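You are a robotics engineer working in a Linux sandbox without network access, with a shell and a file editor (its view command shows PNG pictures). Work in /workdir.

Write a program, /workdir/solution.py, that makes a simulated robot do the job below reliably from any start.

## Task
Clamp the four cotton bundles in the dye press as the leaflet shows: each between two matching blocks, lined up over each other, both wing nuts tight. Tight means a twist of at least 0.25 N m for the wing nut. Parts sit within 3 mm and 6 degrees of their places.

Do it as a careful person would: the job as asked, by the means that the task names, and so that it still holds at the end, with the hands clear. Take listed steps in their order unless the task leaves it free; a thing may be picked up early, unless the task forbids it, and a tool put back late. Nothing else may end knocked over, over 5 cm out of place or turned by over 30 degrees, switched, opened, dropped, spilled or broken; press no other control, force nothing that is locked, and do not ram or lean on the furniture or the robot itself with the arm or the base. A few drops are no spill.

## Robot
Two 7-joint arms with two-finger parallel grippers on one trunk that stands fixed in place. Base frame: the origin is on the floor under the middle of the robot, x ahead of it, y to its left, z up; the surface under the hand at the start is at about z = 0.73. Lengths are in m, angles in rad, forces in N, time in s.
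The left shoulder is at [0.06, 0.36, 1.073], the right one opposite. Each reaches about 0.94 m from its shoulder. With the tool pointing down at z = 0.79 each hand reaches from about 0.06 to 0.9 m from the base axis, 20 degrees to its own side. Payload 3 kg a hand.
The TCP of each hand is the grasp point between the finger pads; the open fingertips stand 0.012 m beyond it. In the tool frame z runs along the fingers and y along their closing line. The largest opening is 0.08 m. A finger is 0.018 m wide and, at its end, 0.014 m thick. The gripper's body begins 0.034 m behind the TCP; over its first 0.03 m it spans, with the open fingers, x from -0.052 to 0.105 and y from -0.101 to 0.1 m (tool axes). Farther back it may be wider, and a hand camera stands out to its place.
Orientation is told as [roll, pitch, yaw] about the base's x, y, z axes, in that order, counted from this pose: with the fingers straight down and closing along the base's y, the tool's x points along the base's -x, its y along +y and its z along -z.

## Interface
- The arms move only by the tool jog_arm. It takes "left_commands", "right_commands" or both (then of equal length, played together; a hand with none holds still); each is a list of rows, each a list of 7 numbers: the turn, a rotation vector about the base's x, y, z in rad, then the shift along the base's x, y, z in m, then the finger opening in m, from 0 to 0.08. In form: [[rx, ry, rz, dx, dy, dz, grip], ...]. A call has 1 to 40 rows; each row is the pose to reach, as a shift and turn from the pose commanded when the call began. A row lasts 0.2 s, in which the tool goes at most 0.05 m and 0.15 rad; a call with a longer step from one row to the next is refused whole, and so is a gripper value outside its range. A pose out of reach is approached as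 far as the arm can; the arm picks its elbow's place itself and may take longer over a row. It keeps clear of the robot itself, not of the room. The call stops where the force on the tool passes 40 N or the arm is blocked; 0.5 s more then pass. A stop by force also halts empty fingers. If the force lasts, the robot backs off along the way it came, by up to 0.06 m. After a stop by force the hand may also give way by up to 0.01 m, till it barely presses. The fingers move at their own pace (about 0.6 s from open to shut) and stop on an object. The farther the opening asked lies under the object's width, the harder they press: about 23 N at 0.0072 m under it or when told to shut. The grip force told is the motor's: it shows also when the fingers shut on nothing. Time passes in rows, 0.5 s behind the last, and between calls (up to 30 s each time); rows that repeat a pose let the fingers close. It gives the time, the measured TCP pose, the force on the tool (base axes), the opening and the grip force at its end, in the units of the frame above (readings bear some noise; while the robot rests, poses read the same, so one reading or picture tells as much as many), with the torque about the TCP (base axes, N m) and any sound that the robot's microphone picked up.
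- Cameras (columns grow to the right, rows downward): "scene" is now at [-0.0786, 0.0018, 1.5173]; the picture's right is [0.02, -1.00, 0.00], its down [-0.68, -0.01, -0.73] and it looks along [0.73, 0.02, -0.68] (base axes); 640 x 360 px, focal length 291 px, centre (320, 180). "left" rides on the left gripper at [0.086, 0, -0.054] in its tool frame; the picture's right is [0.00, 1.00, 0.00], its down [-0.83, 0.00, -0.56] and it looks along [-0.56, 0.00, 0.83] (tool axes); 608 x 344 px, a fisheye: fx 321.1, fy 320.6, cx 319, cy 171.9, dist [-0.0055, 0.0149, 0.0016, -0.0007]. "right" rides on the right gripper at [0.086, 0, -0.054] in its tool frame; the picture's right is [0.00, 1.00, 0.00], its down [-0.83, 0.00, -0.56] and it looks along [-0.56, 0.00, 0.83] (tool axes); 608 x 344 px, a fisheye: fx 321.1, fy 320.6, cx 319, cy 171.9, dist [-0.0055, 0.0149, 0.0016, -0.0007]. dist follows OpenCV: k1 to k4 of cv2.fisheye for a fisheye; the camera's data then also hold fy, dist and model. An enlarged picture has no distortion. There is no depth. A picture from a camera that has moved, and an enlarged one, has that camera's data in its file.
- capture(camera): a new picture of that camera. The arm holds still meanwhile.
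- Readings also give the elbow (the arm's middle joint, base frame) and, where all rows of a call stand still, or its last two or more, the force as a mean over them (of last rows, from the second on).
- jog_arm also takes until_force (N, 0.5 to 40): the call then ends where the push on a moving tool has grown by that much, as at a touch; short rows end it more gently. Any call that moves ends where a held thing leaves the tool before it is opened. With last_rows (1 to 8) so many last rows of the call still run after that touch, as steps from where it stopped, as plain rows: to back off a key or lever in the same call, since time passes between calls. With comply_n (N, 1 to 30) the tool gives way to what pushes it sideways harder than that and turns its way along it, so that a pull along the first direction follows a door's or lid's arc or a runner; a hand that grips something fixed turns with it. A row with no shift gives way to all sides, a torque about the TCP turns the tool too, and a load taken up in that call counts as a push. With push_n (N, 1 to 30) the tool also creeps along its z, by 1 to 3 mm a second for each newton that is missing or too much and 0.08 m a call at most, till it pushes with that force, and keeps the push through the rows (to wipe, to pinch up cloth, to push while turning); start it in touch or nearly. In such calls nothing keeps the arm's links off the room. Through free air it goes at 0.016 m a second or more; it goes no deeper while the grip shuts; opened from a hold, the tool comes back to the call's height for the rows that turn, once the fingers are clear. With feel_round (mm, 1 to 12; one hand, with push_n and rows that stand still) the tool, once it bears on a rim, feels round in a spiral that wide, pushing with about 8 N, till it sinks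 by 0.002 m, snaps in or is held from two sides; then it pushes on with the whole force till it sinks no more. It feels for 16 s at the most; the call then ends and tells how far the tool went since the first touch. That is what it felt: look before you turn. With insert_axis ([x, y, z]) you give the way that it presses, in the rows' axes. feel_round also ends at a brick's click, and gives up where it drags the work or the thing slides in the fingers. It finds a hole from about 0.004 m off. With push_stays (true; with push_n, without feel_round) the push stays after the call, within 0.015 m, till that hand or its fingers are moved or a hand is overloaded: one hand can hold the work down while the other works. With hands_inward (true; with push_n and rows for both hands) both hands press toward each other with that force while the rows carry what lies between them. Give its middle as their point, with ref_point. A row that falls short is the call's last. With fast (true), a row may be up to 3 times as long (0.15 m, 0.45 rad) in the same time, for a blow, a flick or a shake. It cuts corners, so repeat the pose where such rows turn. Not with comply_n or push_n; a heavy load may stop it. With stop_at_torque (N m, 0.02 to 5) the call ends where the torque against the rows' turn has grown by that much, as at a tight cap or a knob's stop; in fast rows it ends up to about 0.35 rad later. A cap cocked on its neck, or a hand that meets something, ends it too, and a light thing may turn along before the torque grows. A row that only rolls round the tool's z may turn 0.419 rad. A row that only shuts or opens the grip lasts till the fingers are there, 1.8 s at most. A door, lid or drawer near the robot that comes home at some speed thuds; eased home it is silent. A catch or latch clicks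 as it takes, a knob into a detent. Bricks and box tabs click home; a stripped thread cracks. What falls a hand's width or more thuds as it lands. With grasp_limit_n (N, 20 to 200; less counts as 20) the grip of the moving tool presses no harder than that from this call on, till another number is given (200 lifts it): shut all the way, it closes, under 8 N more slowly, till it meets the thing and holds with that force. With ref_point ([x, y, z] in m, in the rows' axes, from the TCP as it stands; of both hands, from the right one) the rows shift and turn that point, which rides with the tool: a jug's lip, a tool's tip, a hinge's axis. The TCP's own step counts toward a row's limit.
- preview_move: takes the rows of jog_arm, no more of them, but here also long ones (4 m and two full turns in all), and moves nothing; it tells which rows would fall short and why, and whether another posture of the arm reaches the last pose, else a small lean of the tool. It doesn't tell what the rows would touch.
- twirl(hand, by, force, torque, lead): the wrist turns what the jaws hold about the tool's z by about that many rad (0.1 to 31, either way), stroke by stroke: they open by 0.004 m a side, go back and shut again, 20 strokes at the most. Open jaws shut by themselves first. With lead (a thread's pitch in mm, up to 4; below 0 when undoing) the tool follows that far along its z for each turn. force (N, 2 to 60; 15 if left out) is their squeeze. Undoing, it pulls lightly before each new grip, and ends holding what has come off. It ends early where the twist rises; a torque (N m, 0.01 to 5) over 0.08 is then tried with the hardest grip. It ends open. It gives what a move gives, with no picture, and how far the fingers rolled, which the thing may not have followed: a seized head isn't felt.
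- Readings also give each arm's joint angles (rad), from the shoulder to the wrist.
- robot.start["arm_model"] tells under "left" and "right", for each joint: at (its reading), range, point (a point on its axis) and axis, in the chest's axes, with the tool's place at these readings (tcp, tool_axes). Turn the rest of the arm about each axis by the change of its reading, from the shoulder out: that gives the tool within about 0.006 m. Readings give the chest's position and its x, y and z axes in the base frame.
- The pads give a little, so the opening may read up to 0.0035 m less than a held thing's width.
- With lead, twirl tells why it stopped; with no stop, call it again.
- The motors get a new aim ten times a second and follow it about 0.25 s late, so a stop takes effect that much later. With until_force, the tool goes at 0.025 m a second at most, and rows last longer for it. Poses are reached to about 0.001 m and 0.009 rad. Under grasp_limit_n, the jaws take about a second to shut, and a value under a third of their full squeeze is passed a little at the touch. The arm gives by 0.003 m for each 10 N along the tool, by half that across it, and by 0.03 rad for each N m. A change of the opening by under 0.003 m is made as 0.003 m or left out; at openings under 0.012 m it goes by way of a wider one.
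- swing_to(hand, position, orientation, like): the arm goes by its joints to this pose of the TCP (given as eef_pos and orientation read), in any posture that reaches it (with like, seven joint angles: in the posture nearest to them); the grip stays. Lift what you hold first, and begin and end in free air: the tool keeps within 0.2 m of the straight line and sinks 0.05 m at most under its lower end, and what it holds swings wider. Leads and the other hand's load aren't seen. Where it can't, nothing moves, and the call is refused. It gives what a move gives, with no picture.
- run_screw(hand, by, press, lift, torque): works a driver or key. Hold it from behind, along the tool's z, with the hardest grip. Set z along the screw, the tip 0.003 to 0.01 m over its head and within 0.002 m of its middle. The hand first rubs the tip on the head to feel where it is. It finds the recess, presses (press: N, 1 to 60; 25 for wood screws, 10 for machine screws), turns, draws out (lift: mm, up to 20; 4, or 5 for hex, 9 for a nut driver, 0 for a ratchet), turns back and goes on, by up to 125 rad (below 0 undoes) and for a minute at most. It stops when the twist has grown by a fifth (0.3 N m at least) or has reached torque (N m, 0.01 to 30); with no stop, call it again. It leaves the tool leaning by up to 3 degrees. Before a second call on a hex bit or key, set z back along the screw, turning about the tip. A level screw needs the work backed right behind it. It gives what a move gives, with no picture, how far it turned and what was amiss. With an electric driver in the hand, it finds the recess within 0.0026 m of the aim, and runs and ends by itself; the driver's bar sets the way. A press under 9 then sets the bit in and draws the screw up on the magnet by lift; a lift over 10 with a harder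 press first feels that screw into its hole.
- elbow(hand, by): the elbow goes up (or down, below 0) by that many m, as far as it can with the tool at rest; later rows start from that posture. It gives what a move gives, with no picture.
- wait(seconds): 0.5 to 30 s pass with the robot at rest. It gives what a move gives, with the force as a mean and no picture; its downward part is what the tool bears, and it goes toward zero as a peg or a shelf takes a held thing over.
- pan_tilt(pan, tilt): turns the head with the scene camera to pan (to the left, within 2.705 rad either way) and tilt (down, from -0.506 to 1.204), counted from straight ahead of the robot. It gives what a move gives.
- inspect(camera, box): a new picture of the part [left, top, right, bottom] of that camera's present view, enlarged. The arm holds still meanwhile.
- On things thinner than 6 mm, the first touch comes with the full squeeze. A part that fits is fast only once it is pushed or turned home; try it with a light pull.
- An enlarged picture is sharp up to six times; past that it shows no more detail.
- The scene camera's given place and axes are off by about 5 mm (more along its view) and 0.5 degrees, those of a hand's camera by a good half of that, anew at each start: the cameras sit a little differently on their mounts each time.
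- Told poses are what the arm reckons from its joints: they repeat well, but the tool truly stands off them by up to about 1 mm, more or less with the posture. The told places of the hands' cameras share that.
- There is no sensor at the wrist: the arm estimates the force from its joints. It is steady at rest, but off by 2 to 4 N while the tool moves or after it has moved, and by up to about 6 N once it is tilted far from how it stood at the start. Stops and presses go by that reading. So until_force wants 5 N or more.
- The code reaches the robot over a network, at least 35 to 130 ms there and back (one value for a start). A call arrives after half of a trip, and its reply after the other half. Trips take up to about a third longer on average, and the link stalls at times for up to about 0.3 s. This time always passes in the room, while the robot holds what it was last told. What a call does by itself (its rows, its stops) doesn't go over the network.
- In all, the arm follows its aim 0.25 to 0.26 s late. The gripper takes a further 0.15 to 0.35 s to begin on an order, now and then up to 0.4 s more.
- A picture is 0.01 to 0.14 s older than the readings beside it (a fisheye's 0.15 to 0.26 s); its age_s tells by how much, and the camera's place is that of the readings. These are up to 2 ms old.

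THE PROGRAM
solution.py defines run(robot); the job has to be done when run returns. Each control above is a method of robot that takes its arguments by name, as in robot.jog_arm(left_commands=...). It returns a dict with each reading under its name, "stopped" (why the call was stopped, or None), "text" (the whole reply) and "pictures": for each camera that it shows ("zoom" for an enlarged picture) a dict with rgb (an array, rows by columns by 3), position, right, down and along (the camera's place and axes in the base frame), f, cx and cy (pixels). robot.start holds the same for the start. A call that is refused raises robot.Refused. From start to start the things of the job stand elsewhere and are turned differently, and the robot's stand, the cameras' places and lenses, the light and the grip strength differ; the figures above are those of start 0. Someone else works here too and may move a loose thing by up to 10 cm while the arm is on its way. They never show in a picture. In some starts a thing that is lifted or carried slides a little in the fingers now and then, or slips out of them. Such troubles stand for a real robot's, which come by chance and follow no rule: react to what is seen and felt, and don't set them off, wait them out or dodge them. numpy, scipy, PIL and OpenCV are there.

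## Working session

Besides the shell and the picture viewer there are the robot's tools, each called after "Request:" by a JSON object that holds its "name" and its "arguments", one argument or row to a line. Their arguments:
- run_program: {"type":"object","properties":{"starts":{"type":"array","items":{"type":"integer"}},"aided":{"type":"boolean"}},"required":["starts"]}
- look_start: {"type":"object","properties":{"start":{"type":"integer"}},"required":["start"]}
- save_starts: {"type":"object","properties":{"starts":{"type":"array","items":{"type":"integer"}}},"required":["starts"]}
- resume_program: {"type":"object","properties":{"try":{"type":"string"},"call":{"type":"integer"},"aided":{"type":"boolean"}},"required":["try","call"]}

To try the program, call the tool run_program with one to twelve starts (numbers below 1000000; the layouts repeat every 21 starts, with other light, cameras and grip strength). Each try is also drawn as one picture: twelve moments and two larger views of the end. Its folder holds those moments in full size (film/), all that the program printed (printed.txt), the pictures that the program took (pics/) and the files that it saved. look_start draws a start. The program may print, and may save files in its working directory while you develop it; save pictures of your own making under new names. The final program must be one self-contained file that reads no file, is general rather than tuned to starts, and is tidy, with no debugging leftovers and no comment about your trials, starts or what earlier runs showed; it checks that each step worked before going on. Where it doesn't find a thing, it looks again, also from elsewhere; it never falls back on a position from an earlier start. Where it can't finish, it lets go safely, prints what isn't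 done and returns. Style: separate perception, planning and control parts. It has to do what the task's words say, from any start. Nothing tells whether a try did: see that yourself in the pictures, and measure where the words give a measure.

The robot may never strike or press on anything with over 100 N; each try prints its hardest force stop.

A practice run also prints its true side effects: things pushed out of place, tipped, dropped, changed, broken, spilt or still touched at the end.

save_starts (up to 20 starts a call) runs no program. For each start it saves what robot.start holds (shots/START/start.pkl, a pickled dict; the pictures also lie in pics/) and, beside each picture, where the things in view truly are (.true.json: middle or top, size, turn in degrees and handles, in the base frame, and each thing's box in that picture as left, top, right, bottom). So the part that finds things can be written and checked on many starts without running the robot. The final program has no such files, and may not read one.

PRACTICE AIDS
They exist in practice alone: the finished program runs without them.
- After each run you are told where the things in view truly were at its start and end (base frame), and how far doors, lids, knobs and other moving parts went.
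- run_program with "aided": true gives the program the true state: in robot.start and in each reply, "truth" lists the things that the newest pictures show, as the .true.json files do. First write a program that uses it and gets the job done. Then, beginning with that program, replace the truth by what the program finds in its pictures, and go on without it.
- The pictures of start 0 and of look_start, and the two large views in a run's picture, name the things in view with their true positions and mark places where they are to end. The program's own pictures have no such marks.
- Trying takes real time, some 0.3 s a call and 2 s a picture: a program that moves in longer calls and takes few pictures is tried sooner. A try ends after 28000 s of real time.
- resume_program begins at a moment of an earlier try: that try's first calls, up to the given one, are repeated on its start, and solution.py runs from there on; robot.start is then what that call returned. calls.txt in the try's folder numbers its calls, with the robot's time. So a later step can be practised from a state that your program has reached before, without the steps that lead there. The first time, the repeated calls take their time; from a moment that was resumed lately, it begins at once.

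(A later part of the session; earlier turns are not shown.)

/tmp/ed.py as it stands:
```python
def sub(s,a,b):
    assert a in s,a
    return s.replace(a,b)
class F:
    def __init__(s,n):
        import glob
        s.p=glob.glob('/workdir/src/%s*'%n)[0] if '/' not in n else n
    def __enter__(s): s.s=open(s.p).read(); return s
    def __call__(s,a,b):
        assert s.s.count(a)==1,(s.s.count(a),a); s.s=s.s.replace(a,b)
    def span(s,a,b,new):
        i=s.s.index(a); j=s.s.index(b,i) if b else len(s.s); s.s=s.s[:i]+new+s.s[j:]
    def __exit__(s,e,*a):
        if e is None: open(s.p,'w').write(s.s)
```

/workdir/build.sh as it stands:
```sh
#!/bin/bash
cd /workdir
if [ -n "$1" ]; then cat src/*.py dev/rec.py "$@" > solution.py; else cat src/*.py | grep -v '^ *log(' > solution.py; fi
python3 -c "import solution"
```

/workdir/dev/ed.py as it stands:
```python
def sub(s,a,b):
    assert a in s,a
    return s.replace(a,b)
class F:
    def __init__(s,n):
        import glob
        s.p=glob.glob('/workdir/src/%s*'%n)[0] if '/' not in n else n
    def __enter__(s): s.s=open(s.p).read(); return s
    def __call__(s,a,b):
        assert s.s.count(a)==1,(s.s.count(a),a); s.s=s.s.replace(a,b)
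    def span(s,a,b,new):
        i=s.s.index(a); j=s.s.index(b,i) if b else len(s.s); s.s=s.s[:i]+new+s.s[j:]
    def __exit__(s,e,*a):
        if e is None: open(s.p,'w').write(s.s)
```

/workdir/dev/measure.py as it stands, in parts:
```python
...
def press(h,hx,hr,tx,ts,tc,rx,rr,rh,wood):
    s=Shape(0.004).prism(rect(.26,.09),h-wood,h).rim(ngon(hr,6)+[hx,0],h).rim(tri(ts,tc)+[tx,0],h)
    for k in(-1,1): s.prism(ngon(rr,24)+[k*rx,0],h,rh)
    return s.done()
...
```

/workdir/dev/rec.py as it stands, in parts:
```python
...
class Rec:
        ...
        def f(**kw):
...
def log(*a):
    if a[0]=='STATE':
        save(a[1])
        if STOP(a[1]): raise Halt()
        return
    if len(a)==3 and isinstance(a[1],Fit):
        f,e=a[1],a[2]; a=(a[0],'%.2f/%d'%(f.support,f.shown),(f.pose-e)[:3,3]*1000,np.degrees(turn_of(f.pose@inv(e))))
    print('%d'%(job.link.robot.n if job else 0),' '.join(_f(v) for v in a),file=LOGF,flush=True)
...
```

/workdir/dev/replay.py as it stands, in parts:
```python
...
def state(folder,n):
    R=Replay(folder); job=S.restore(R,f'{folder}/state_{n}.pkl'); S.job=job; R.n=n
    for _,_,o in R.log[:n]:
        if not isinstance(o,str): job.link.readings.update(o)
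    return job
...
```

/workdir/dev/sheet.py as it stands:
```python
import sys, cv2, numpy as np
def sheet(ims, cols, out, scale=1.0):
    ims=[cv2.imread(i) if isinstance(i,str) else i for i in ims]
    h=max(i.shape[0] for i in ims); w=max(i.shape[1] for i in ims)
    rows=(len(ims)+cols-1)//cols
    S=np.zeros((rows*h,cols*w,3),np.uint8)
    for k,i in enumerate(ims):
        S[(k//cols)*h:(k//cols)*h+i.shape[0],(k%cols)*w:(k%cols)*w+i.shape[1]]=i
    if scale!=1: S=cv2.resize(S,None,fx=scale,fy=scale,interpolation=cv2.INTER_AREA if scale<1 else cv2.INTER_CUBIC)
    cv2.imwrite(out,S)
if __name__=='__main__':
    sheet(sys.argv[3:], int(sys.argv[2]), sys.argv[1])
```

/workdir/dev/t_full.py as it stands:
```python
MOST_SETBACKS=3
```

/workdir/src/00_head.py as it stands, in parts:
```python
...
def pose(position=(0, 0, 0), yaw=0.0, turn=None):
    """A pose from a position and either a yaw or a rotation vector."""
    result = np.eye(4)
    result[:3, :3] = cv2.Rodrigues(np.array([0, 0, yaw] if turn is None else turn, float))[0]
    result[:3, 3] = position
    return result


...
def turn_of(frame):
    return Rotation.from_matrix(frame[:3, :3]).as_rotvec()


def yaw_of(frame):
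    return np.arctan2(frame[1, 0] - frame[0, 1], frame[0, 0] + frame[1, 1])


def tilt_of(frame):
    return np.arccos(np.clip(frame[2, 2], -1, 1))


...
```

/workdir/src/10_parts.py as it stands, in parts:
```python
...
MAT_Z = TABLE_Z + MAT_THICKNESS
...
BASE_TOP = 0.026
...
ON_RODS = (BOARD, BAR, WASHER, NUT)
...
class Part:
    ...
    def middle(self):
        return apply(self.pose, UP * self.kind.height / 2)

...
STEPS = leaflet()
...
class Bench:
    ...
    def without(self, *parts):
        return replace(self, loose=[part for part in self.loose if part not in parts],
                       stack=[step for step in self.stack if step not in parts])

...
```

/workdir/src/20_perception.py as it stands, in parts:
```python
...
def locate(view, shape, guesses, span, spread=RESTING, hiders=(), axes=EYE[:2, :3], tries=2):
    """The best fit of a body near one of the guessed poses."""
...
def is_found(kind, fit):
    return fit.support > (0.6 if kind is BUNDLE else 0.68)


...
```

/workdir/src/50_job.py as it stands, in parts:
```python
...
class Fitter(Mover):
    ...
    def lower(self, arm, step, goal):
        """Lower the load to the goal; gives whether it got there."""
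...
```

View /workdir/runs/069_start117/film.png

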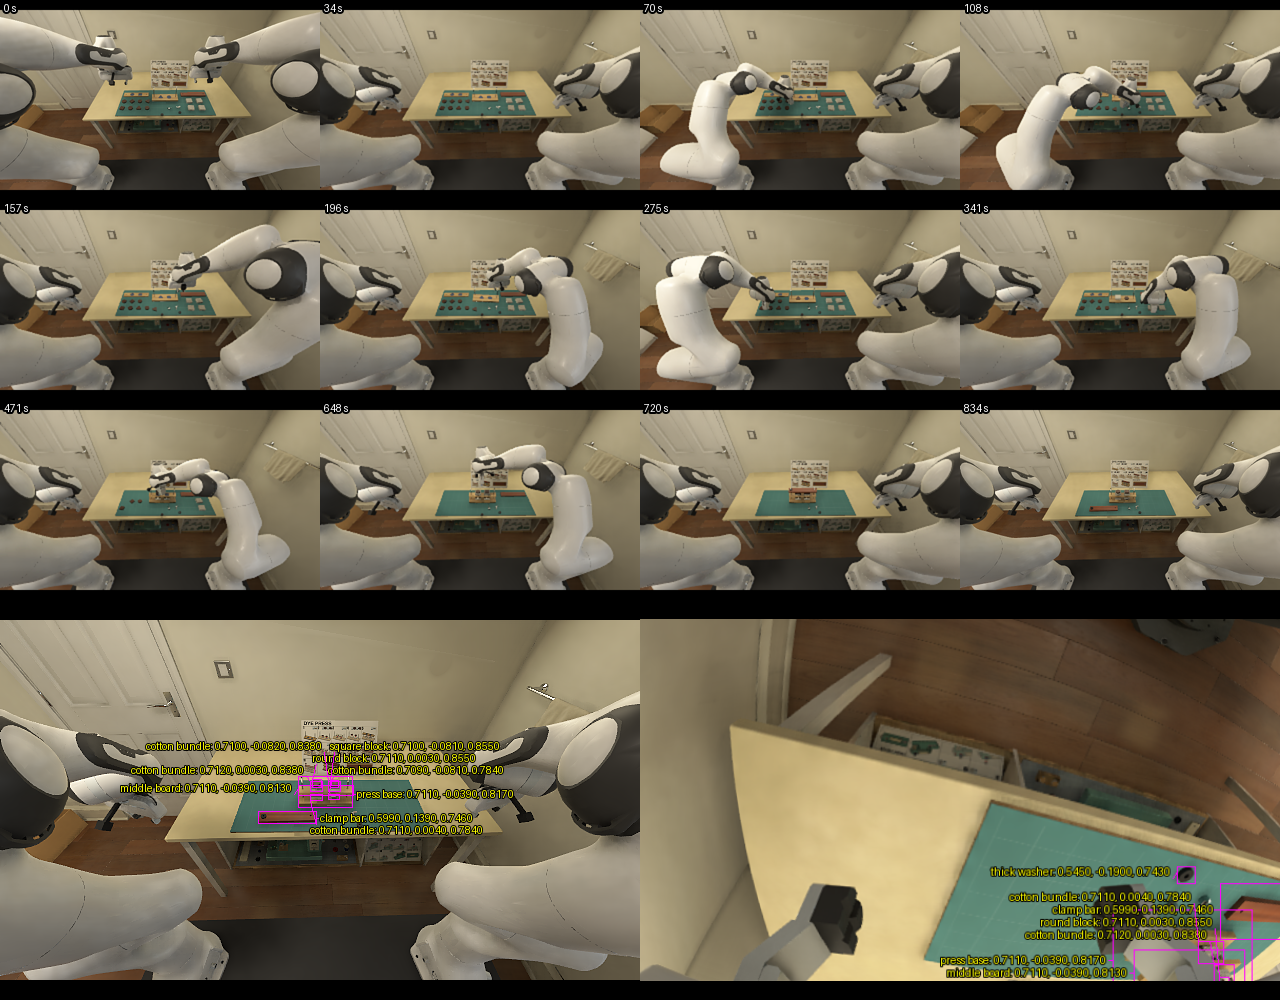

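```bash
cd /workdir && cat > /tmp/a.py <<'E'
import sys; sys.path.insert(0,'dev')
from replay import *
job=state('runs/069_start117',553); R=job.link.robot
b=job.bench
print([S.STEPS.index(s) for s in b.stack])
for p in b.loose: print(p.kind.name,(S.inv(b.press)@p.pose)[:3,3]*1000, np.degrees(S.yaw_of(S.inv(b.press)@p.pose)), np.degrees(S.tilt_of(p.pose)))
print([ (s.kind.name, s.pose[2,3]) for s in S.STEPS])
E
python /tmp/a.py; sed -n 50,62p runs/069_start117/log.txt | cut -c1-200; grep -B8 -A3 "fell short" runs/069_start114/log.txt | cut -c1-200
```

```text
[0, 1, 2, 3, 4, 5, 6, 7, 8, 9, 10, 11, 14]
washer [ 155.5554 -162.483     0.0578] 91.26527862736546 0.0
wing nut [124.9221 -94.7154   7.8578] 77.57335323659677 90.43556844935335
wing nut [  61.9788 -117.0526    0.0578] -58.685960286038906 0.0
square block [96.3011 26.562  25.9962] -0.11424216657436995 0.18865199474822472
clamp bar [-176.0919 -115.4389    0.0578] 1.5275844150414528 0.0
[('triangle block', np.float64(0.020999999999999998)), ('hexagon block', np.float64(0.020999999999999998)), ('cotton bundle', np.float64(0.034999999999999996)), ('cotton bundle', np.float64(0.034999999999999996)), ('triangle block', np.float64(0.05399999999999999)), ('hexagon block', np.float64(0.05399999999999999)), ('middle board', np.float64(0.06799999999999999)), ('round block', np.float64(0.07499999999999998)), ('square block', np.float64(0.07499999999999998)), ('cotton bundle', np.float64(0.08899999999999998)), ('cotton bundle', np.float64(0.08899999999999998)), ('round block', np.float64(0.10799999999999998)), ('square block', np.float64(0.10799999999999998)), ('clamp bar', np.float64(0.12199999999999998)), ('washer', np.float64(0.13599999999999998)), ('washer', np.float64(0.13599999999999998)), ('wing nut', np.float64(0.144)),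 ('wing nut', np.float64(0.144))]
117 ACTION WALK (0.710 -0.030 0.739 y-90 t0) 1:0.007,-1.67,0.000 -1:0.000,-1.57,0.040
121 width -0.7
122 lifted [-0.4 3.0 -11.7] [-0.0 0.0 -4.0]
123 swung [-1.8 2.0 -9.6] [-0.1 0.2 -0.3]
129 whole press 0.99/532 [0.3 -2.5 -0.0] [0.0 -0.0 0.3]
130 press 0.97/532 [-0.1 -0.0 -0.1] [0.0 0.0 0.0]
135 width -0.4
136 lifted [0.8 -2.9 -10.7] [-0.5 -0.4 -3.6]
137 swung [-2.1 -8.7 -0.6] [-0.9 -5.0 1.8]
138 TROUBLE the arm fell short of its aim 
146 whole press 0.97/535 [-11.7 35.3 0.1] [0.0 -0.0 3.9]
147 press 0.99/535 [-0.2 -0.1 0.2] [0.0 -0.0 0.0]
150 ACTION MOUNT 0 triangle block right g3 (0.588 0.035 0.739 y-120 t0)->(0.712 0.004 0.760 y-91 t0)
94 width -0.4
95 lifted [1.1 0.2 -11.9] [-0.5 -0.2 -3.2]
96 swung [1.5 3.4 -12.7] [-0.2 0.5 -0.0]
102 whole press 0.98/538 [-3.2 0.5 0.0] [-0.0 -0.0 2.7]
103 press 0.99/538 [-0.1 -0.0 0.2] [-0.0 -0.0 -0.0]
109 width -0.4
110 lifted [-2.6 -1.2 -13.0] [0.1 -0.7 -4.3]
112 swung [1.4 6.5 -0.2] [1.7 2.3 1.5]
113 TROUBLE the arm fell short of its aim 
121 whole press 0.20/536 [-2.2 24.4 -0.2] [-0.0 0.0 7.0]
121 whole press 0.24/536 [95.1 -90.7 -0.2] [-0.0 0.0 18.2]
121 whole press 0.99/520 [-73.8 48.7 -0.2] [-0.0 -0.0 48.1]
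```

```bash
cd /workdir && sed -n 150,624p src/30_planning.py
```

```text
def clearing_height(part, press):
    """How far a part is lifted before it is carried; one that sits on the rods has to leave them."""
    rods = apply(inv(part.pose) @ press, [[x, 0, part.pose[2, 3] - MAT_Z] for x in (-ROD_X, ROD_X)])
    if part.kind in ON_RODS and part.kind.shape.gap(rods) < 0.003:
        return max(0.02, MAT_Z + ROD_TOP + 0.018 - part.pose[2, 3])
    return HOVER


def viewing_height(kind):
    """How far over its grip the hand's camera sees the whole of a part."""
    return max(HOVER, 0.7 * kind.radius)


def entry_height(step):
    """How far over its place a part meets the rods' tips or the rim of its pocket."""
    return ROD_TOP - step.pose[2, 3] if step.kind in ON_RODS else POCKET_DEPTH


def landmark_of(step):
    """The body, in the frame of the press, that a small part has to fit on or into; None if it only lies."""
    if step.kind in (WASHER, NUT):
        return ROD_TIP, pose((step.pose[0, 3], 0, 0))
    holders = [Part(BASE, EYE)] + [other for other in STEPS if other.kind is BOARD]
    return next((holder.body for holder in holders if holder.pose[2, 3] < step.pose[2, 3]
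                 < holder.pose[2, 3] + holder.kind.height), None)


# ---- Gripping and moving parts

@dataclass
class Hold:
    """A way for a hand to hold a part that lies at a pose."""
    hand: str
    grip: Grip
    pose: np.ndarray
    cost: float

    @property
    def tool(self):
        return self.pose @ self.grip.tool

    @property
    def opening(self):
        return self.grip.width + SPARE_OPENING


def holds(part, surroundings, hands, grips):
    """The holds on a part that are in reach and leave the open hand clear; deep, firm ones cost least."""
    found = []
    for frame, grip in product([unrolled(part.pose) @ turn for turn in part.kind.turns()], grips):
        tool = frame @ grip.tool
        if tilt_of(tool @ DOWN) > 1.1:
            continue
        able = [Hold(hand, grip, frame, strain(hand, tool) + 20 * grip.tool[2, 3] + (not grip.is_firm))
                for hand in hands]
        able = [hold for hold in able if hold.cost < np.inf and clears_forearm(hold.hand, tool, surroundings)]
        gap = hand_gap(tool, able[0].opening, surroundings) if able else 0
        if gap >= CLEARANCE:
            found += [replace(hold, cost=hold.cost + 300 * max(0, 0.004 - gap)) for hold in able]
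    return found


def firm_grips(part):
    return [grip for grip in part.kind.grips if grip.is_firm and tilt_of(part.pose) < 0.01]


def useful_grips(part):
    """The grips with which a part can be fitted into the press, stood upright or laid flat."""
    if is_on_side(part.pose):
        return [grip for grip in part.kind.grips if (part.kind.tipping @ grip.tool)[2, 0] > 0.7]
    return firm_grips(part) or part.kind.grips


@dataclass
class Transfer:
    part: Part
    take: Hold
    put: Hold
    step: Part = None  # the leaflet's step that it does, if any

    @property
    def cost(self):
        turn = yaw_and_lean(self.take.hand, self.take.tool)[0] - yaw_and_lean(self.put.hand, self.put.tool)[0]
        return self.take.cost + self.put.cost + 0.2 * abs(turn) + norm((self.take.pose - self.put.pose)[:3, 3])


def best_transfer(parts, goals, bench, firm=True):
    """The cheapest way to bring one of the parts to one of the goal poses in one go, or None."""
    transfers = []
    for part in parts:
        surroundings = bench.without(part).surroundings()
        takes = holds(part, surroundings, HANDS, firm_grips(part) if firm else part.kind.grips)
        hands, grips = {take.hand for take in takes}, {take.grip for take in takes}
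        puts = [hold for goal in goals for hold in holds(Part(part.kind, goal), surroundings, hands, grips)]
        transfers += [Transfer(part, take, put) for take, put in product(takes, puts)
                      if take.hand == put.hand and take.grip is put.grip
                      and not (bench.shuns(take.tool) or bench.shuns(put.tool))]
    return min(transfers, key=lambda transfer: transfer.cost, default=None)


def goal_poses(step, press):
    """The poses that a step allows; a nut can be set on at any turn."""
    return swivelled(press @ step.pose, np.arange(6 if step.kind is NUT else 1) * np.pi / 6)


def free_spots(part, bench, taken):
    """Spots clear of the outlines taken; first those that are near, roomy and away from the table's edge."""
    radius = min(part.kind.radius, 0.05)
    local = grid(*[np.linspace(-far, far, round(far / 0.004)) for far in WORK_SIZE / 2 - radius - 0.004])
    past = box_gap(local, MAT_SIZE / 2)
    local = np.c_[local, -MAT_THICKNESS * (past > 0)][np.abs(past - 0.005) > radius + 0.008]
    spots = apply(bench.mat, local)
    room = np.min([outline_gaps(spots, outline) for outline in taken], 0) - radius
    costs = (norm(spots - part.middle, axis=1) + 40 * np.maximum(0, 0.03 - room)
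             + 10 * np.maximum(0, 0.06 - local[:, 0] - MAT_SIZE[0] / 2) + 8 * np.maximum(0, spots[:, 0] - 0.75))
    spots = spots[[index for index in np.argsort(costs) if room[index] > 0.01]]
    while len(spots):
        yield spots[0]
        spots = spots[norm(spots - spots[0], axis=1) > 0.025]
    for step in bench.stack:
        if step.kind is BAR and not is_on_side(part.pose):
            yield apply(bench.press @ step.pose, UP * BAR.height)


def best_move(part, bench, suits, attitude, release, keep_clear=()):
    """A transfer to a free spot where the part, let go in one attitude and resting in another, suits; or None."""
    kind, others = part.kind, [bench.base, *bench.without(part).loose]
    taken = [other.footprint for other in others] + list(keep_clear)
    hands = {hold.hand for hold in holds(part, bench.without(part).surroundings(), HANDS, kind.grips)}
    yaws = np.arange(0, 2 * np.pi / (1 if is_on_side(part.pose) else kind.folds) - 0.01, np.pi / 6)

    def is_free(rest):
        past = past_mat(bench.mat, with_z(rest.footprint, 0))
        return rest.pose[2, 3] > MAT_Z + BASE_TOP or not (
            past.min() < 0 < past.max() or in_the_way(taken, [rest], 0.009)
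            or in_the_way([rest.footprint], others, 0.009))

    for spot in free_spots(part, bench, taken):
        if any(reaches(hand, spot + UP * FINGER_TIP) for hand in hands):
            rests = [Part(kind, pose(spot, yaw) @ attitude) for yaw in yaws]
            goals = [rest.pose @ inv(attitude) @ release for rest in rests if is_free(rest) and suits(rest)]
            transfer = goals and best_transfer([part], goals, bench, firm=False)
            if transfer:
                return transfer
    return None


def settled(frame, mat):
    """Where a part comes to rest that is let go at that pose."""
    if is_on_side(frame) or tilt_of(frame) < 0.01:
        return frame
    return at_height(levelled(frame), MAT_Z if past_mat(mat, frame[:3, 3]) < 0 else TABLE_Z)


def best_relay(part, goals, bench):
    """A move after which the part stands upright and can be brought to one of the goals in one go."""
    release = part.kind.tipping if is_on_side(part.pose) else EYE
    return best_move(part, bench, lambda rest: best_transfer([rest], goals, bench.without(part)), EYE, release)


def best_righting(part, bench):
    """A move after which a part that lies on its side stands upright."""
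    return is_on_side(part.pose) and best_move(
        part, bench, lambda rest: stays_handy(rest, bench.without(part)), EYE, part.kind.tipping)


def stays_handy(part, bench):
    """Whether a part can still be gripped when its turn comes and the press is that much fuller."""
    turn = max(index for index, step in enumerate(STEPS) if step.kind is part.kind)
    others = [other for other in bench.without(part).loose if other.kind in [step.kind for step in STEPS[turn:]]]
    return bool(holds(part, replace(bench, stack=STEPS[:turn], loose=others).surroundings(), HANDS, useful_grips(part)))


def best_stowing(part, bench, keep_clear=(), press=None):
    """A move out of the way, to where the part stays handy with the press at that pose."""
    later = replace(bench.without(part), press=bench.press if press is None else press)
    attitude = part.kind.lying if is_on_side(part.pose) else EYE
    return best_move(part, bench, lambda rest: stays_handy(rest, later), attitude, attitude, keep_clear)


def in_the_way(outlines, parts, margin):
    middles = np.array([part.middle for part in parts]).reshape(-1, 3)
    gaps = np.transpose([outline_gaps(middles, outline) for outline in outlines])
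    return [part for part, row in zip(parts, gaps) if any(
        gap < 1.2 * part.kind.radius + margin and part.gap(outline) < margin for outline, gap in zip(outlines, row))]


# ---- Dragging a plank that is too far off to be gripped

@dataclass
class Drag:
    """A corner of the shut fingers hooks into a plank's hole and pulls it along; the path is the tool's."""
    part: Part
    hand: str
    path: list
    swept: list
    blockers: list


def hook_pose(hand, hole, side):
    """The tool pose with that corner of the shut fingers at the hole, leaning no more than it has to."""
    corner = np.array([-FINGER_WIDTH / 2, side * 0.0125, FINGER_TIP])
    upright = tool_pose(hole, bearing(hand, hole) + np.pi)
    tools = [upright @ pose(turn=(0, lean, 0)) @ pose(yaw=side * 0.28 / lean) @ pose(-corner)
             for lean in np.linspace(0.45, 0.78, 12)]
    return min(tools, key=lambda tool: strain(hand, tool) + 1.5 * tilt_of(tool @ DOWN))


def trailing(frame, end, way, trail):
    """The poses of a plank whose hole is pulled along the way, while it swings about a point that far behind."""
    hole, pivot = apply(frame, [(end * ROD_X, 0, 0), (end * (ROD_X - trail), 0, 0)])
    for spot in np.linspace(hole, hole + way, 2 + int(norm(way) / 0.02)):
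        ahead = unit(spot - pivot)
        pivot = spot - trail * ahead
        yield pose(spot - ROD_X * ahead, np.arctan2(end * ahead[1], end * ahead[0]))


def drag_of(part, end, way, bench):
    """The drag by the hole at that end; None if it is out of reach or something fixed is in the way."""
    fixed, hole = replace(bench, loose=[]).surroundings(), apply(part.pose, (end * ROD_X, 0, part.kind.height))
    swept = [Part(part.kind, frame).footprint for trail in TRAILS for frame in trailing(part.pose, end, way, trail)]
    if in_the_way(swept[1:], [bench.base], 0.003):
        return None
    hand = nearer_hand(hole)
    for side in (-SIDE[hand], SIDE[hand]):
        path = [raised(hook_pose(hand, spot, side), -HOOK_DEPTH) for spot in np.linspace(hole, hole + way, 8)]
        if not bench.shuns(path[0]) and all(strain(hand, tool) < np.inf and hand_gap(tool, 0, fixed) > CLEARANCE
                                            and clears_forearm(hand, tool, fixed) for tool in path):
            points = np.concatenate([apply(tool, HAND_POINTS) for tool in path])
            swept.append(hull(points[points[:, 2] < MAT_Z + NUT.height + 0.005]))
            return Drag(part, hand, path, swept, in_the_way(swept, bench.without(part).loose, 0.007))
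    return None


def best_drag(part, bench):
    """The shortest drag, past the fewest other parts, after which a plank can be gripped with ease."""
    fixed = replace(bench, loose=[]).surroundings()

    def is_handy(frame):
        rest = Part(part.kind, frame)
        return (past_mat(bench.mat, apply(frame, [(-ROD_X, 0, 0), (ROD_X, 0, 0)])).max() < -0.01
                and any(strain(hold.hand, hold.tool) == 0 for hold in holds(rest, fixed, HANDS, firm_grips(rest))))

    drags = []
    for end, yaw in product((-1, 1), yaw_of(bench.mat) + np.arange(-5, 6) * np.pi / 12):
        ways = (with_z(-length * heading(yaw), 0) for length in np.arange(0.03, 0.3, 0.01))
        way = next((way for way in ways if is_handy([*trailing(part.pose, end, way, TRAILS[0])][-1])), None)
        drags.append(way is not None and drag_of(part, end, way, bench))
    return min(filter(None, drags), default=None,
               key=lambda drag: norm((drag.path[-1] - drag.path[0])[:3, 3]) + 0.02 * len(drag.blockers))


# ---- Walking the press into reach

@dataclass
class Stride:
    """One end of the press is lifted by its rod, pulled, swung about the other end and pulled again."""
    end: int
    first_pull: float
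    yaw: float
    last_pull: float

    def poses(self, press):
        def pulled(frame, length):
            return [frame @ pose((self.end * way, 0, 0)) for way in np.linspace(0, length, 2 + int(length / 0.04))]

        path = pulled(press, self.first_pull)
        heel, swing = apply(path[-1], (-self.end * BASE_SIZE[0] / 2, 0, 0)), wrap(self.yaw - yaw_of(press))
        path += [swung(path[-1], heel, angle) for angle in np.linspace(0, swing, 2 + int(abs(swing) / 0.1))[1:]]
        return path + pulled(path[-1], self.last_pull)[1:]

    def tool_path(self, press, stack):
        """The hand that can do it with the least lean, and its poses; None if neither can."""
        tops = [step.top for step in stack if step.kind in ON_RODS and self.end * step.pose[0, 3] >= 0]
        if max(tops, default=0) > ROD_TOP - 0.01:
            return None
        rod = apply(press, (self.end * ROD_X, 0, max([ROD_TOP - 0.028, *tops]) + 0.014))
        options = [(tilt_of(tool @ DOWN) + posture(hand, tool)[0], hand, tool)
                   for hand in HANDS for tool in outstretched(hand, rod, bearing(hand, rod))]
        places, shape = self.poses(press), press_shape(tuple(stack))
        for _, hand, tool in sorted(options, key=lambda option: option[0]):
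            path = [place @ inv(press) @ tool for place in places]
            if (all(strain(hand, frame) < 0.4 for frame in path)
                    and all(clears_forearm(hand, frame, shape, place) for frame, place in zip(path, places))
                    and not (stack and hand_gap(inv(press) @ tool, ROD_OPENING, shape) < CLEARANCE)):
                return hand, path
        return None


@dataclass
class Walk:
    goal: np.ndarray
    strides: list
    swept: list
    blockers: list
    cost: float


def walk_of(strides, bench):
    """The walk that the strides make; None if they are out of reach or swing the press off the mat."""
    paths = [[bench.press]]
    for stride in strides:
        paths.append(stride.poses(paths[-1][-1]))
    swept = [apply(frame, with_z(BASE.outline, 0))[:, :2] for path in paths for frame in path]
    overhang = past_mat(bench.mat, with_z(swept, 0))
    if overhang.max() > overhang[0].max(initial=0) + 0.01 or not all(
            stride.tool_path(path[-1], bench.stack) for stride, path in zip(strides, paths)):
        return None
    blockers = in_the_way(swept, bench.loose, 0.007)
    effort = sum(1 + 40 * part.kind.radius for part in blockers) + 4 * norm(np.diff(swept, axis=0), axis=2).max(1).sum()
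    return Walk(paths[-1][-1], strides, swept, blockers, WALK_COST + effort)


def stride_pairs(press, goal):
    """The ways to bring the press to the goal in two strides."""
    length = BASE_SIZE[0]
    for end, overshoot in product((-1, 1), np.arange(0, 0.13, 0.02)):
        way = apply(inv(press) @ goal, (end * (length / 2 + overshoot), 0, 0)) * end + (length / 2, 0, 0)
        swing = np.arcsin(np.clip(way[1] / length, -1, 1))
        pull = way[0] - length * np.cos(swing)
        if abs(way[1]) < length and pull > -0.003:
            yield [Stride(end, max(0, pull), yaw_of(press) + swing, 0), Stride(-end, 0, yaw_of(goal), overshoot)]


def awkwardness(press, bench):
    """How many parts would have to be passed from hand to hand with the press there; infinite if out of reach."""
    total = 0
    for step in bench.to_do:
        place = apply(press @ step.pose, UP * FINGER_TIP)
        putters = {hand for hand in HANDS if reaches(hand, place)}
        takers = {hand for hand in HANDS for part in bench.loose if part.kind is step.kind
                  and (SIDE[hand] * part.middle[1] > 0 or reaches(hand, part.middle))}
        if not putters or (takers and not putters & takers):
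            total += 1 if putters and step.kind not in PLANKS else np.inf
    return total


def crowding(press, bench):
    """About how many parts would lie too near the press there to be gripped."""
    middles = apply(inv(press), np.reshape([part.middle for part in bench.loose], (-1, 3)))
    return np.clip(1 - box_gap(middles[:, :2], BASE_SIZE / 2) / 0.07, 0, 1).sum()


def stands(bench):
    """Poses on the mat at which the press would lie across before the robot."""
    goals = [pose((x, y, MAT_Z), yaw) for x, y, yaw in
             grid(np.arange(0.6, 0.765, 0.01), np.arange(-0.06, 0.065, 0.015), (-np.pi / 2, np.pi / 2))]
    return [goal for goal in goals if past_mat(bench.mat, apply(goal, with_z(BASE.outline, 0))).max() < 0.005]


def best_walk(bench):
    """The walk that brings the press to where it saves the most work; None where it is best left."""
    best, least = None, awkwardness(bench.press, bench)
    if least <= WALK_COST:
        return None
    goals = stands(bench)
    costs = [10 * awkwardness(goal, bench) + crowding(goal, bench) + 5 * norm((goal - bench.press)[:3, 3])
             for goal in goals]
    for cost, goal in sorted(zip(costs, goals), key=lambda entry: entry[0])[:40]:
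        for strides in stride_pairs(bench.press, goal) if cost + WALK_COST + 1 < least else ():
            walk = walk_of(strides, bench)
            if walk and cost + walk.cost < least:
                best, least = walk, cost + walk.cost
    return best if least < np.inf else best_approach(bench)


def single_strides(bench):
    return filter(None, (
        walk_of([Stride(end, pull, yaw_of(bench.press) + swing, pull)], bench)
        for end, pull, swing in product((-1, 1), np.arange(0.01, 0.075, 0.01), np.arange(-0.8, 0.9, 0.2))))


def best_approach(bench):
    """Where two strides don't suffice: the single one that brings the farther rod nearest."""
    def remoteness(walk):
        rods = apply(walk.goal, [[x, 0, ROD_TOP] for x in (-ROD_X, ROD_X)])
        return max(norm(rod - shoulder(nearer_hand(rod))) for rod in rods) + 0.003 * walk.cost

    return min(single_strides(bench), key=remoteness, default=None)


def best_retreat(part, bench):
    """The least walk of the press after which a part that it hems in can be gripped; None if there is none."""
    def frees(goal):
        nearer = replace(bench.without(part), press=pose(0.008 * unit(with_z((part.pose - goal)[:2, 3], 0))) @ goal)
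        return awkwardness(goal, bench) < np.inf and holds(part, nearer.surroundings(), HANDS, part.kind.grips)

    def double_strides():
        for goal in sorted(filter(frees, stands(bench)), key=lambda goal: norm(goal - bench.press))[:40]:
            yield from filter(None, (walk_of(strides, bench) for strides in stride_pairs(bench.press, goal)))

    if frees(bench.press):
        return None
    margin = min(0.007, part.gap(bench.base.footprint) - 0.001)
    return next((walk for walks in (single_strides(bench), double_strides())
                 for walk in sorted(walks, key=lambda walk: walk.cost)
                 if not in_the_way(walk.swept, [part], margin) and frees(walk.goal)), None)


# ---- What to do next

def stowings(parts, bench, keep_clear=(), press=None):
    """Moves that get the parts out of the way, and then those for the neighbours that hem them in."""
    yield from (best_stowing(part, bench, keep_clear, press) for part in parts)
    for part in parts:
        near = in_the_way([part.footprint], bench.without(part).loose, 0.025)
        if near and best_stowing(part, bench.without(*near), keep_clear, press):
            room = polygon(part.kind.radius + 0.02, 12) + part.middle[:2]
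            yield from (best_stowing(other, bench, [*keep_clear, room], press) for other in near)


def draggings(parts, bench, keep_clear=(), press=None):
    for drag in filter(None, (best_drag(part, bench) for part in parts if part.kind in PLANKS)):
        yield from stowings(drag.blockers, bench, [*keep_clear, *drag.swept], press)
        yield None if drag.blockers else drag


def clearings(part, goals, bench):
    """Moves that make room for passing a part from hand to hand."""
    others = bench.without(part).loose
    relay = best_relay(part, goals, bench.without(*others))
    if relay:
        room = polygon(part.kind.radius + 0.03, 12) + relay.put.pose[:2, 3]
        yield from stowings(in_the_way([room], others, 0.001), bench, [room])


def options(bench):
    """What could be done toward the leaflet's next step, the best first; None for what isn't possible."""
    step, strays = bench.to_do[0], in_the_way([bench.base.footprint], bench.loose, 1e-6)
    yield from stowings([part for part in strays if part.kind is not step.kind], bench)

    walk = best_walk(bench)
    later = replace(bench, press=walk.goal) if walk else bench
    cramped = [part for part in bench.loose if not stays_handy(part, later)]
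    if walk:
        yield from stowings(walk.blockers + cramped, bench, walk.swept, walk.goal)
        yield from draggings(walk.blockers, bench, walk.swept, walk.goal)
        yield walk
    yield from stowings([part for part in cramped if part.kind is not step.kind], bench)

    parts = [part for part in bench.loose if part.kind is step.kind]
    parts, goals = [part for part in parts if part in strays] or parts, goal_poses(step, bench.press)
    transfer = best_transfer(parts, goals, bench)
    yield transfer and replace(transfer, step=step)
    yield from (best_relay(part, goals, bench) for part in parts)
    yield from (best_righting(part, bench) for part in parts)
    yield from stowings([part for part in parts if part in cramped or 0.01 < tilt_of(part.pose) < 1.2], bench)
    yield from draggings(parts, bench)
    for walk in filter(None, (best_retreat(part, bench) for part in parts if part in cramped and part not in strays)):
        yield from stowings(walk.blockers, bench, walk.swept, walk.goal)
        yield walk
    for part in parts:
        yield from clearings(part, goals, bench)


def next_action(bench):
    return next(filter(None, options(bench)), None)


# ---- Turning the nuts

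def screwed(nut, angle):
    """A nut's pose after that clockwise turn on its thread."""
    return moved(nut, (0, 0, -THREAD_PITCH * angle / (2 * np.pi), 0, 0, -angle))


def plan_stroke(hand, nut, angle=np.pi):
    """The tool pose on a nut's hub, and how much of the clockwise angle the wrist can turn from there."""
    hub = nut[:3, 3] + UP * (FINGER_TIP + 0.0035)
    middle, wanted = middle_yaw(hand, hub), np.clip(angle / 2, -1, 1)
    roll = wanted + wrap(yaw_of(nut) - HUB_FLAT - middle - wanted, np.pi)
    return tool_pose(hub, middle + roll), np.clip(angle, roll - 2.6, roll + 2.3)
```

```bash
cd /workdir && PYTHONPATH=dev python - <<'E'
from ed import F
with F('10') as f:
    f('''            return way[2] > 0 and abs(way[0]) < upper.kind.radius
''','''            return way[2] > 0 and abs(way[0]) < max(upper.kind.radius, lower.kind.radius)
''')
    f('''    def placed(self, step):
''','''    @property
    def stray_bodies(self):
        """The bodies of the loose parts that lie on the press."""
        return [part.body for part in self.loose if part.middle[2] > MAT_Z + BASE_TOP]

    def placed(self, step):
''')
with F('20') as f:
    f('''if best.support > 0.8 else None''','''if best.support > 0.8 and best.shown > 55 else None''')
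    f('''    hiders = [*hiders, *(bench.placed(step).body for step in bench.stack if step.kind.shape is not shape)]
''','''    stacked = [bench.placed(step).body for step in bench.stack if step.kind.shape is not shape]
    hiders = [*hiders, *stacked, *bench.stray_bodies]
''')
    f('''fit = locate(view, shape, guesses, 0.025, tries=3)''','''fit = locate(view, shape, guesses, 0.025, hiders=bench.stray_bodies, tries=3)''')
    f('''[bench.without(step).press_body, *others]''','''[bench.without(step).press_body, *bench.stray_bodies, *others]''')
    f('''        miss = inv(part.pose) @ fit.pose
        log("top", fit, part.pose)
        if is_found(step.kind, fit) and (norm(miss[:3, 3]) > 0.0022 + slack or norm(turn_of(miss)) > 0.07 + 20 * slack):
''','''        miss = inv(part.pose) @ fit.pose
        limit = slack + (0.005 if step.kind in ON_RODS else 0.0022)  # the rods leave no room for a small miss
        log("top", fit, part.pose)
        if is_found(step.kind, fit) and (norm(miss[:3, 3]) > limit or norm(turn_of(miss)) > 0.07 + 20 * slack):
''')
with F('50') as f:
    f('''            if action is None:
''','''            if action is None:
                fitter.bench.loose.clear()
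''')
E
grep -n "tops" src/*.py; sed -n 1,150p src/30_planning.py; cat src/40_control.py
```

```text
src/10_parts.py:261:    def tops(self):
src/20_perception.py:383:    fits, bare = [], [step for step in bench.stack if step in bench.tops or step.kind in PLANKS]
src/20_perception.py:461:def check_tops(view, bench, slack, others=()):
src/20_perception.py:463:    for step in bench.tops:
src/30_planning.py:424:        tops = [step.top for step in stack if step.kind in ON_RODS and self.end * step.pose[0, 3] >= 0]
src/30_planning.py:425:        if max(tops, default=0) > ROD_TOP - 0.01:
src/30_planning.py:427:        rod = apply(press, (self.end * ROD_X, 0, max([ROD_TOP - 0.028, *tops]) + 0.014))
src/50_job.py:88:        check_tops(view, bench, 0.0005)
src/50_job.py:198:        view = self.eyes.look_at(hand, *(bench.placed(top).body for top in bench.tops), margin=0.02)
src/50_job.py:199:        check_tops(view, bench, slack)
src/50_job.py:218:        check_tops(view, bench, slack + 0.0005, [held.body, hand])
# ======================================================================================
# Planning
# ======================================================================================

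UPPER_ARM, FOREARM, WRIST_OFFSET, TOOL_LENGTH = 0.3266, 0.3928, 0.088, 0.207
EASY_STRETCH, FULL_STRETCH = 0.695, 0.711
WRIST_MIDDLE, WRIST_RANGE = 0.785, 3.0  # the last 0.14 rad of that range come from the elbow
OVER_RODS = MAT_Z + ROD_TOP + 0.04
HOVER = 0.04
CLEARANCE = 0.003
SPARE_OPENING, ROD_OPENING = 0.01, 0.04
HOOK_DEPTH = 0.004
TRAILS = (0.35, 0.2, 0.7)  # how far behind the hook a dragged plank pivots: likely, at least, at most
WALK_COST = 3  # moving the press is as much work as moving this many parts
PARKED_JOINTS = (-0.53, -0.33, 0.0, 2.68, 0.0, 0.78, -0.83)


def shoulder(hand):
    return np.array([0.06, 0.36 * SIDE[hand], 1.073])


def bearing(hand, point):
    x, y = point[:2] - shoulder(hand)[:2]
    return np.arctan2(y, x)


def tool_pose(position, yaw, lean=(0, 0, 0)):
    """The tool pointing down at that yaw, then leant by a level rotation vector."""
    return pose(position, turn=lean) @ pose(yaw=yaw) @ DOWN


def middle_yaw(hand, point):
    """The tool's yaw at that point when the wrist is in the middle of its range."""
    return bearing(hand, point) - SIDE[hand] * WRIST_MIDDLE


def yaw_and_lean(hand, tool):
    """The reverse of tool_pose, with the yaw counted so that it lies in the wrist's range."""
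    middle = middle_yaw(hand, tool[:3, 3])
    yaw = middle + wrap(yaw_of(tool @ DOWN) - middle)
    return yaw, turn_of(tool @ DOWN @ pose(yaw=-yaw))


def arm_joints(hand, tool):
    """With the elbow up: where the elbow and the wrist are, and the direction from the wrist to the tool's axis."""
    axis, root = tool[:3, 2], shoulder(hand)
    flange, elbow = tool[:3, 3] - TOOL_LENGTH * axis, root
    for _ in range(3):
        ahead = unit(flange - elbow - axis * (axis @ (flange - elbow)))
        wrist = flange - WRIST_OFFSET * ahead
        stretch, line = norm(wrist - root), unit(wrist - root)
        along = min(UPPER_ARM, (stretch ** 2 + UPPER_ARM ** 2 - FOREARM ** 2) / (2 * stretch))
        elbow = root + along * line + np.sqrt(max(0, UPPER_ARM ** 2 - along ** 2)) * unit(UP - line * line[2])
    return elbow, wrist, ahead


def posture(hand, tool):
    """The wrist's distance from the shoulder, its roll off the middle and its bend."""
    elbow, wrist, ahead = arm_joints(hand, tool)
    roll = wrap(np.arctan2(-ahead @ tool[:3, 1], -ahead @ tool[:3, 0]) + SIDE[hand] * WRIST_MIDDLE)
    return norm(wrist - shoulder(hand)), roll, np.arctan2((wrist - elbow) @ ahead, (wrist - elbow) @ tool[:3, 2])


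def strain(hand, tool):
    """How near a pose is to the arm's limits: 0 where it is easy, infinite where it is out of reach."""
    stretch, roll, bend = posture(hand, tool)
    if not (0.25 < stretch < FULL_STRETCH and abs(roll) < WRIST_RANGE and bend > 0.1):
        return np.inf
    return 40 * max(0, stretch - EASY_STRETCH) + max(0, abs(roll) - 2.7)


def reaches(hand, point):
    return posture(hand, tool_pose(point, 0))[0] < (EASY_STRETCH + FULL_STRETCH) / 2


def outstretched(hand, point, yaw):
    """Tool poses at the point, first upright, then with the fingers pointing more and more along that yaw."""
    return [tool_pose(point, yaw - SIDE[hand] * turn) @ pose(turn=(0, lean, 0)) for turn, lean in
            [(0, 0), (np.pi / 2, 0), (-np.pi / 2, 0)] + [(np.pi, lean) for lean in np.arange(0, 0.95, 0.1)]]


def parking(hand):
    return tool_pose((0.40, 0.56 * SIDE[hand], 0.98), -0.3 * SIDE[hand])


def lookout(hand, point, turn, height=0.32, slant=0.45):
    """A tool pose in reach whose camera sees the point from that high, turned that far off the arm's line."""
    tool = tool_pose((0, 0, 0), bearing(hand, point) - SIDE[hand] * turn)
    tool[:3, 3] = point - apply(tool, CAMERA_AT + height * np.array([-np.tan(slant), 0, 1]))
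    while posture(hand, tool)[0] > EASY_STRETCH:
        tool[:2, 3] -= 0.01 * heading(bearing(hand, tool[:3, 3]))
    return tool


def nearer_hand(point):
    return min(HANDS, key=lambda hand: norm(point - shoulder(hand)))


def hand_gap(tool, opening, surroundings):
    """How far the hand is from its surroundings; the fingertips may come nearer end on."""
    limits = np.array(finger_boxes(opening) + list(HAND_BOXES))
    limits[:, 2] = np.minimum(limits[:, 2], FINGER_TIP - CLEARANCE - 0.001)
    middles, halves = limits.mean(2), np.ptp(limits, axis=2) / 2
    corners = apply(tool, middles[:, None] + halves[:, None] * grid(*[(-1, 1)] * 3)).reshape(-1, 3)
    x, y, z = points = apply(inv(tool), surroundings.points).T
    points = points[:, (np.abs(x) < 0.15) & (np.abs(y) < 0.15) & (z < 0.03)]
    gaps = np.maximum.reduce([np.abs(points[axis] - middles[:, axis, None]) - halves[:, axis, None]
                              for axis in range(3)])
    return min(surroundings.gap(corners), gaps.min(initial=1))


def clears_forearm(hand, tool, surroundings, place=EYE):
    """Whether the forearm, which bulges to the left at the wrist, is clear; it only comes low when the tool leans."""
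    lean = tilt_of(tool @ DOWN)
    if lean < 0.1:
        return True
    elbow, wrist, ahead = arm_joints(hand, tool)
    axes = [unit(elbow - wrist), np.cross(ahead, tool[:3, 2])]
    middles = wrist + grid(np.arange(0, 0.25, 0.03), (0, 0.03, 0.06, 0.09)) @ axes
    return surroundings.gap(apply(inv(place), middles)) > 0.05 + 0.025 * lean


def between(hand, poses, step, turn_step):
    """Tool poses in short steps from the first of the poses through the others."""
    path = []
    for start, end in zip(poses, poses[1:]):
        (yaw0, lean0), (yaw1, lean1) = yaw_and_lean(hand, start), yaw_and_lean(hand, end)
        shift = end[:3, 3] - start[:3, 3]
        turn = abs(yaw1 - yaw0) + 1.8 * norm(lean1 - lean0)
        count = int(np.ceil(max(norm(shift) / step, turn / turn_step, 1)))
        path += [tool_pose(start[:3, 3] + s * shift, yaw0 + s * (yaw1 - yaw0), lean0 + s * (lean1 - lean0))
                 for s in np.arange(1, count + 1) / count]
    return path


def route(hand, start, end, opening, load, surroundings):
    """Waypoints from start to end, as low as they can be with the hand and its load well clear."""
    def is_clear(tool):
        room = min(0.015, 0.002 + 0.3 * min(norm((tool - other)[:2, 3]) for other in (start, end)))
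        return hand_gap(tool, opening, surroundings) > room and clears_forearm(hand, tool, surroundings) and (
            load is None or load.kind.shape.gap(apply(inv(tool @ load.pose), surroundings.points)) > room)

    lowest = max(start[2, 3], end[2, 3])
    for z in np.r_[np.arange(lowest, OVER_RODS + 0.03, 0.02), max(lowest, OVER_RODS + 0.05)]:
        level = [at_height(start, z), at_height(end, z)]
        if all(map(is_clear, between(hand, level, 0.015, 0.1))):
            break
    return level + [end]


# ======================================================================================
# Control
# ======================================================================================

STIFFNESS = 1700  # of the arm along the tool, N/m


class Link:
    """The robot and its latest readings."""

    def __init__(self, robot):
        self.robot = robot
        self.readings, self.moved = dict(robot.start), False
        self.offsets = {hand: np.zeros(3) for hand in HANDS}  # from the told to the true tool position

    def call(self, name, **arguments):
        try:
            reply = getattr(self.robot, name)(**arguments)
        except self.robot.Refused as refusal:
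            raise Trouble(f"{name} was refused: {refusal}") from refusal
        self.readings.update(reply)
        self.moved = name == "jog_arm"
        return reply

    def come_to_rest(self):
        """Pictures are older than the readings beside them, so the arm has to have stood for a while."""
        if self.moved:
            self.call("wait", seconds=0.6)

    def tool(self, hand):
        turn = Rotation.from_euler("xyz", self.readings[hand + "_orientation"]).as_rotvec()
        return pose(self.readings[hand + "_eef_pos"] + self.offsets[hand], turn=turn) @ DOWN

    def width(self, hand):
        return self.readings[hand + "_grip_width"]


class Arm:
    """One arm. Rows count from the commanded pose, so that pose is kept here as the aim."""

    def __init__(self, link, hand):
        self.link, self.hand = link, hand
        self.aim = link.tool(hand)
        self.opening = min(MAX_OPENING, link.width(hand))
        self.load = None  # the part in the fingers, with its pose in the tool's frame

    @property
    def aim(self):
        return pose(self.link.offsets[self.hand]) @ self._commanded

    @aim.setter
    def aim(self, frame):
        self._commanded = pose(-self.link.offsets[self.hand]) @ frame

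    @property
    def tool(self):
        return self.link.tool(self.hand)

    @property
    def width(self):
        return self.link.width(self.hand)

    @property
    def torque(self):
        return self.link.readings[self.hand + "_ft_torque"][2]

    @property
    def is_holding(self):
        return self.opening == 0 and self.width > 0.003

    @property
    def elbow_is_aside(self):
        return abs(self.link.readings[self.hand + "_joint angles"][2]) > 0.6

    def jog(self, rows, **options):
        rows = [[float(value) for value in (*row, self.opening)] for row in rows]
        return self.link.call("jog_arm", **{self.hand + "_commands": rows}, **options)["stopped"]

    def follow(self, poses, **options):
        """Go through the poses; gives why the arm stopped short, or None."""
        while poses:
            rows, start = [], self.aim
            for frame in poses[:40]:
                turn = turn_of(frame @ inv(start))
                if norm(turn) > 2.95:
                    break
                rows.append(np.r_[turn, frame[:3, 3] - start[:3, 3]])
            stopped = self.jog(rows, **options)
            self.aim, poses = poses[len(rows) - 1], poses[len(rows):]
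            miss = inv(self.aim) @ self.tool
            if stopped or norm(miss[:3, 3]) > 0.008 or norm(turn_of(miss)) > 0.06:
                self.aim = self.tool
                if stopped and "row's line" in stopped and norm(rows[-1][:3]) < 0.01:
                    line = unit(rows[-1][3:])
                    self.aim = pose(line * (line @ (self.tool[:3, 3] - start[:3, 3]))) @ start
                return stopped or "the arm fell short of its aim"
        return None

    def move(self, *targets, step=0.045, turn_step=0.14, **options):
        """Go through free air and come to rest."""
        stopped = self.follow(between(self.hand, [self.aim, *targets], step, turn_step) + [targets[-1]], **options)
        if stopped:
            raise Trouble(stopped)

    def park(self):
        """Go out of the way, and there raise the elbow, which drifts aside as the arm works."""
        goal = parking(self.hand)
        if norm(self.aim - goal) < 0.03:
            return
        try:
            self.move(at_height(self.aim, max(self.aim[2, 3], OVER_RODS)), goal)
        except Trouble:  # a joint may be at its end; from high enough the arm can swing there
            self.move(at_height(self.aim, OVER_RODS + 0.06))
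        self.link.call("swing_to", hand=self.hand, position=(goal[:3, 3] - self.link.offsets[self.hand]).tolist(),
                       orientation=[0.0, 0.0, float(yaw_of(goal @ DOWN))], like=list(PARKED_JOINTS))
        self.aim = goal
        self.steady()

    def steady(self):
        """In free air: bring the reckoned aim to the measured pose, or toward it if noise may be the cause."""
        miss = np.r_[(self.tool - self.aim)[:3, 3], turn_of(self.tool @ inv(self.aim))]
        self.aim = moved(self.aim, miss * (1 if norm(miss[:3]) > 0.001 else 0.25))

    def feel(self, target, force=7.0, creep=0.004):
        """Go straight to the target, the last bit slowly; gives whether it touched on the way."""
        way = target[:3, 3] - self.aim[:3, 3]
        poses = between(self.hand, [self.aim, pose(-min(creep, norm(way)) * unit(way)) @ target], 0.005, 0.05)
        poses += [pose(-left * unit(way)) @ target for left in np.arange(0, min(creep, norm(way)), 0.001)[::-1]]
        stopped = self.follow(poses, until_force=force)
        if stopped and "force" not in stopped:
            raise Trouble(stopped)
        return bool(stopped)

    def turn(self, angle, centre=None, push=0.0):
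        """Turn about the upright line through the centre, or fast about the tool's own, pushing down meanwhile."""
        if abs(angle) > 3.15:
            angle /= 2
            self.turn(angle, centre, push)
        count = 1 + int(abs(angle) / (0.4 if centre is None and not push else 0.14))
        start, centre = self.aim, self.aim[:3, 3] if centre is None else centre
        rows = [np.r_[0, 0, share, (swung(start, centre, share) - start)[:3, 3]]
                for share in np.r_[np.linspace(0, angle, count + 1)[1:], angle, angle]]
        stopped = self.jog(rows, **({"push_n": push} if push else {}))
        self.aim = self.tool if stopped else swung(start, centre, angle)
        if stopped:
            raise Trouble(stopped)
        if push:
            rest = at_height(self.aim, self.tool[2, 3])
            self.aim = raised(rest, -push / STIFFNESS)
            self.move(rest)

    def wind(self, angle, torque):
        """Shut the fingers, turn clockwise and open them, all in one go; gives whether the torque stopped the turn."""
        rows = [[0, 0, -float(share), 0, 0, 0, 0] for share in np.linspace(0, angle, 2 + int(angle / 0.41))]
        rows.append([*rows[-1][:6], self.opening])
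        reply = self.link.call("jog_arm", **{self.hand + "_commands": rows}, stop_at_torque=torque, fast=True)
        if not reply["stopped"]:
            self.aim = swung(self.aim, self.aim[:3, 3], -angle)
            return False
        self.aim = self.tool
        self.grip(self.opening)
        if "torque" not in reply["stopped"]:
            raise Trouble(reply["stopped"])
        return True

    def grip(self, opening):
        self.opening = float(np.clip(opening, 0, MAX_OPENING))
        self.jog([np.zeros(6)])

    def seize(self, width, name):
        self.grip(0)
        log("width", self.width - width)
        if not max(0.003, width - 0.006) < self.width < width + 0.002:
            raise Trouble(f"the {name} isn't between the fingers")

    def release(self, opening, rise):
        self.grip(opening)
        self.load = None
        self.move(raised(self.aim, rise), step=0.02)
```

```bash
cd /workdir; ./build.sh dev/t_full.py && python -c "import solution"
```

```text
(no output)
```

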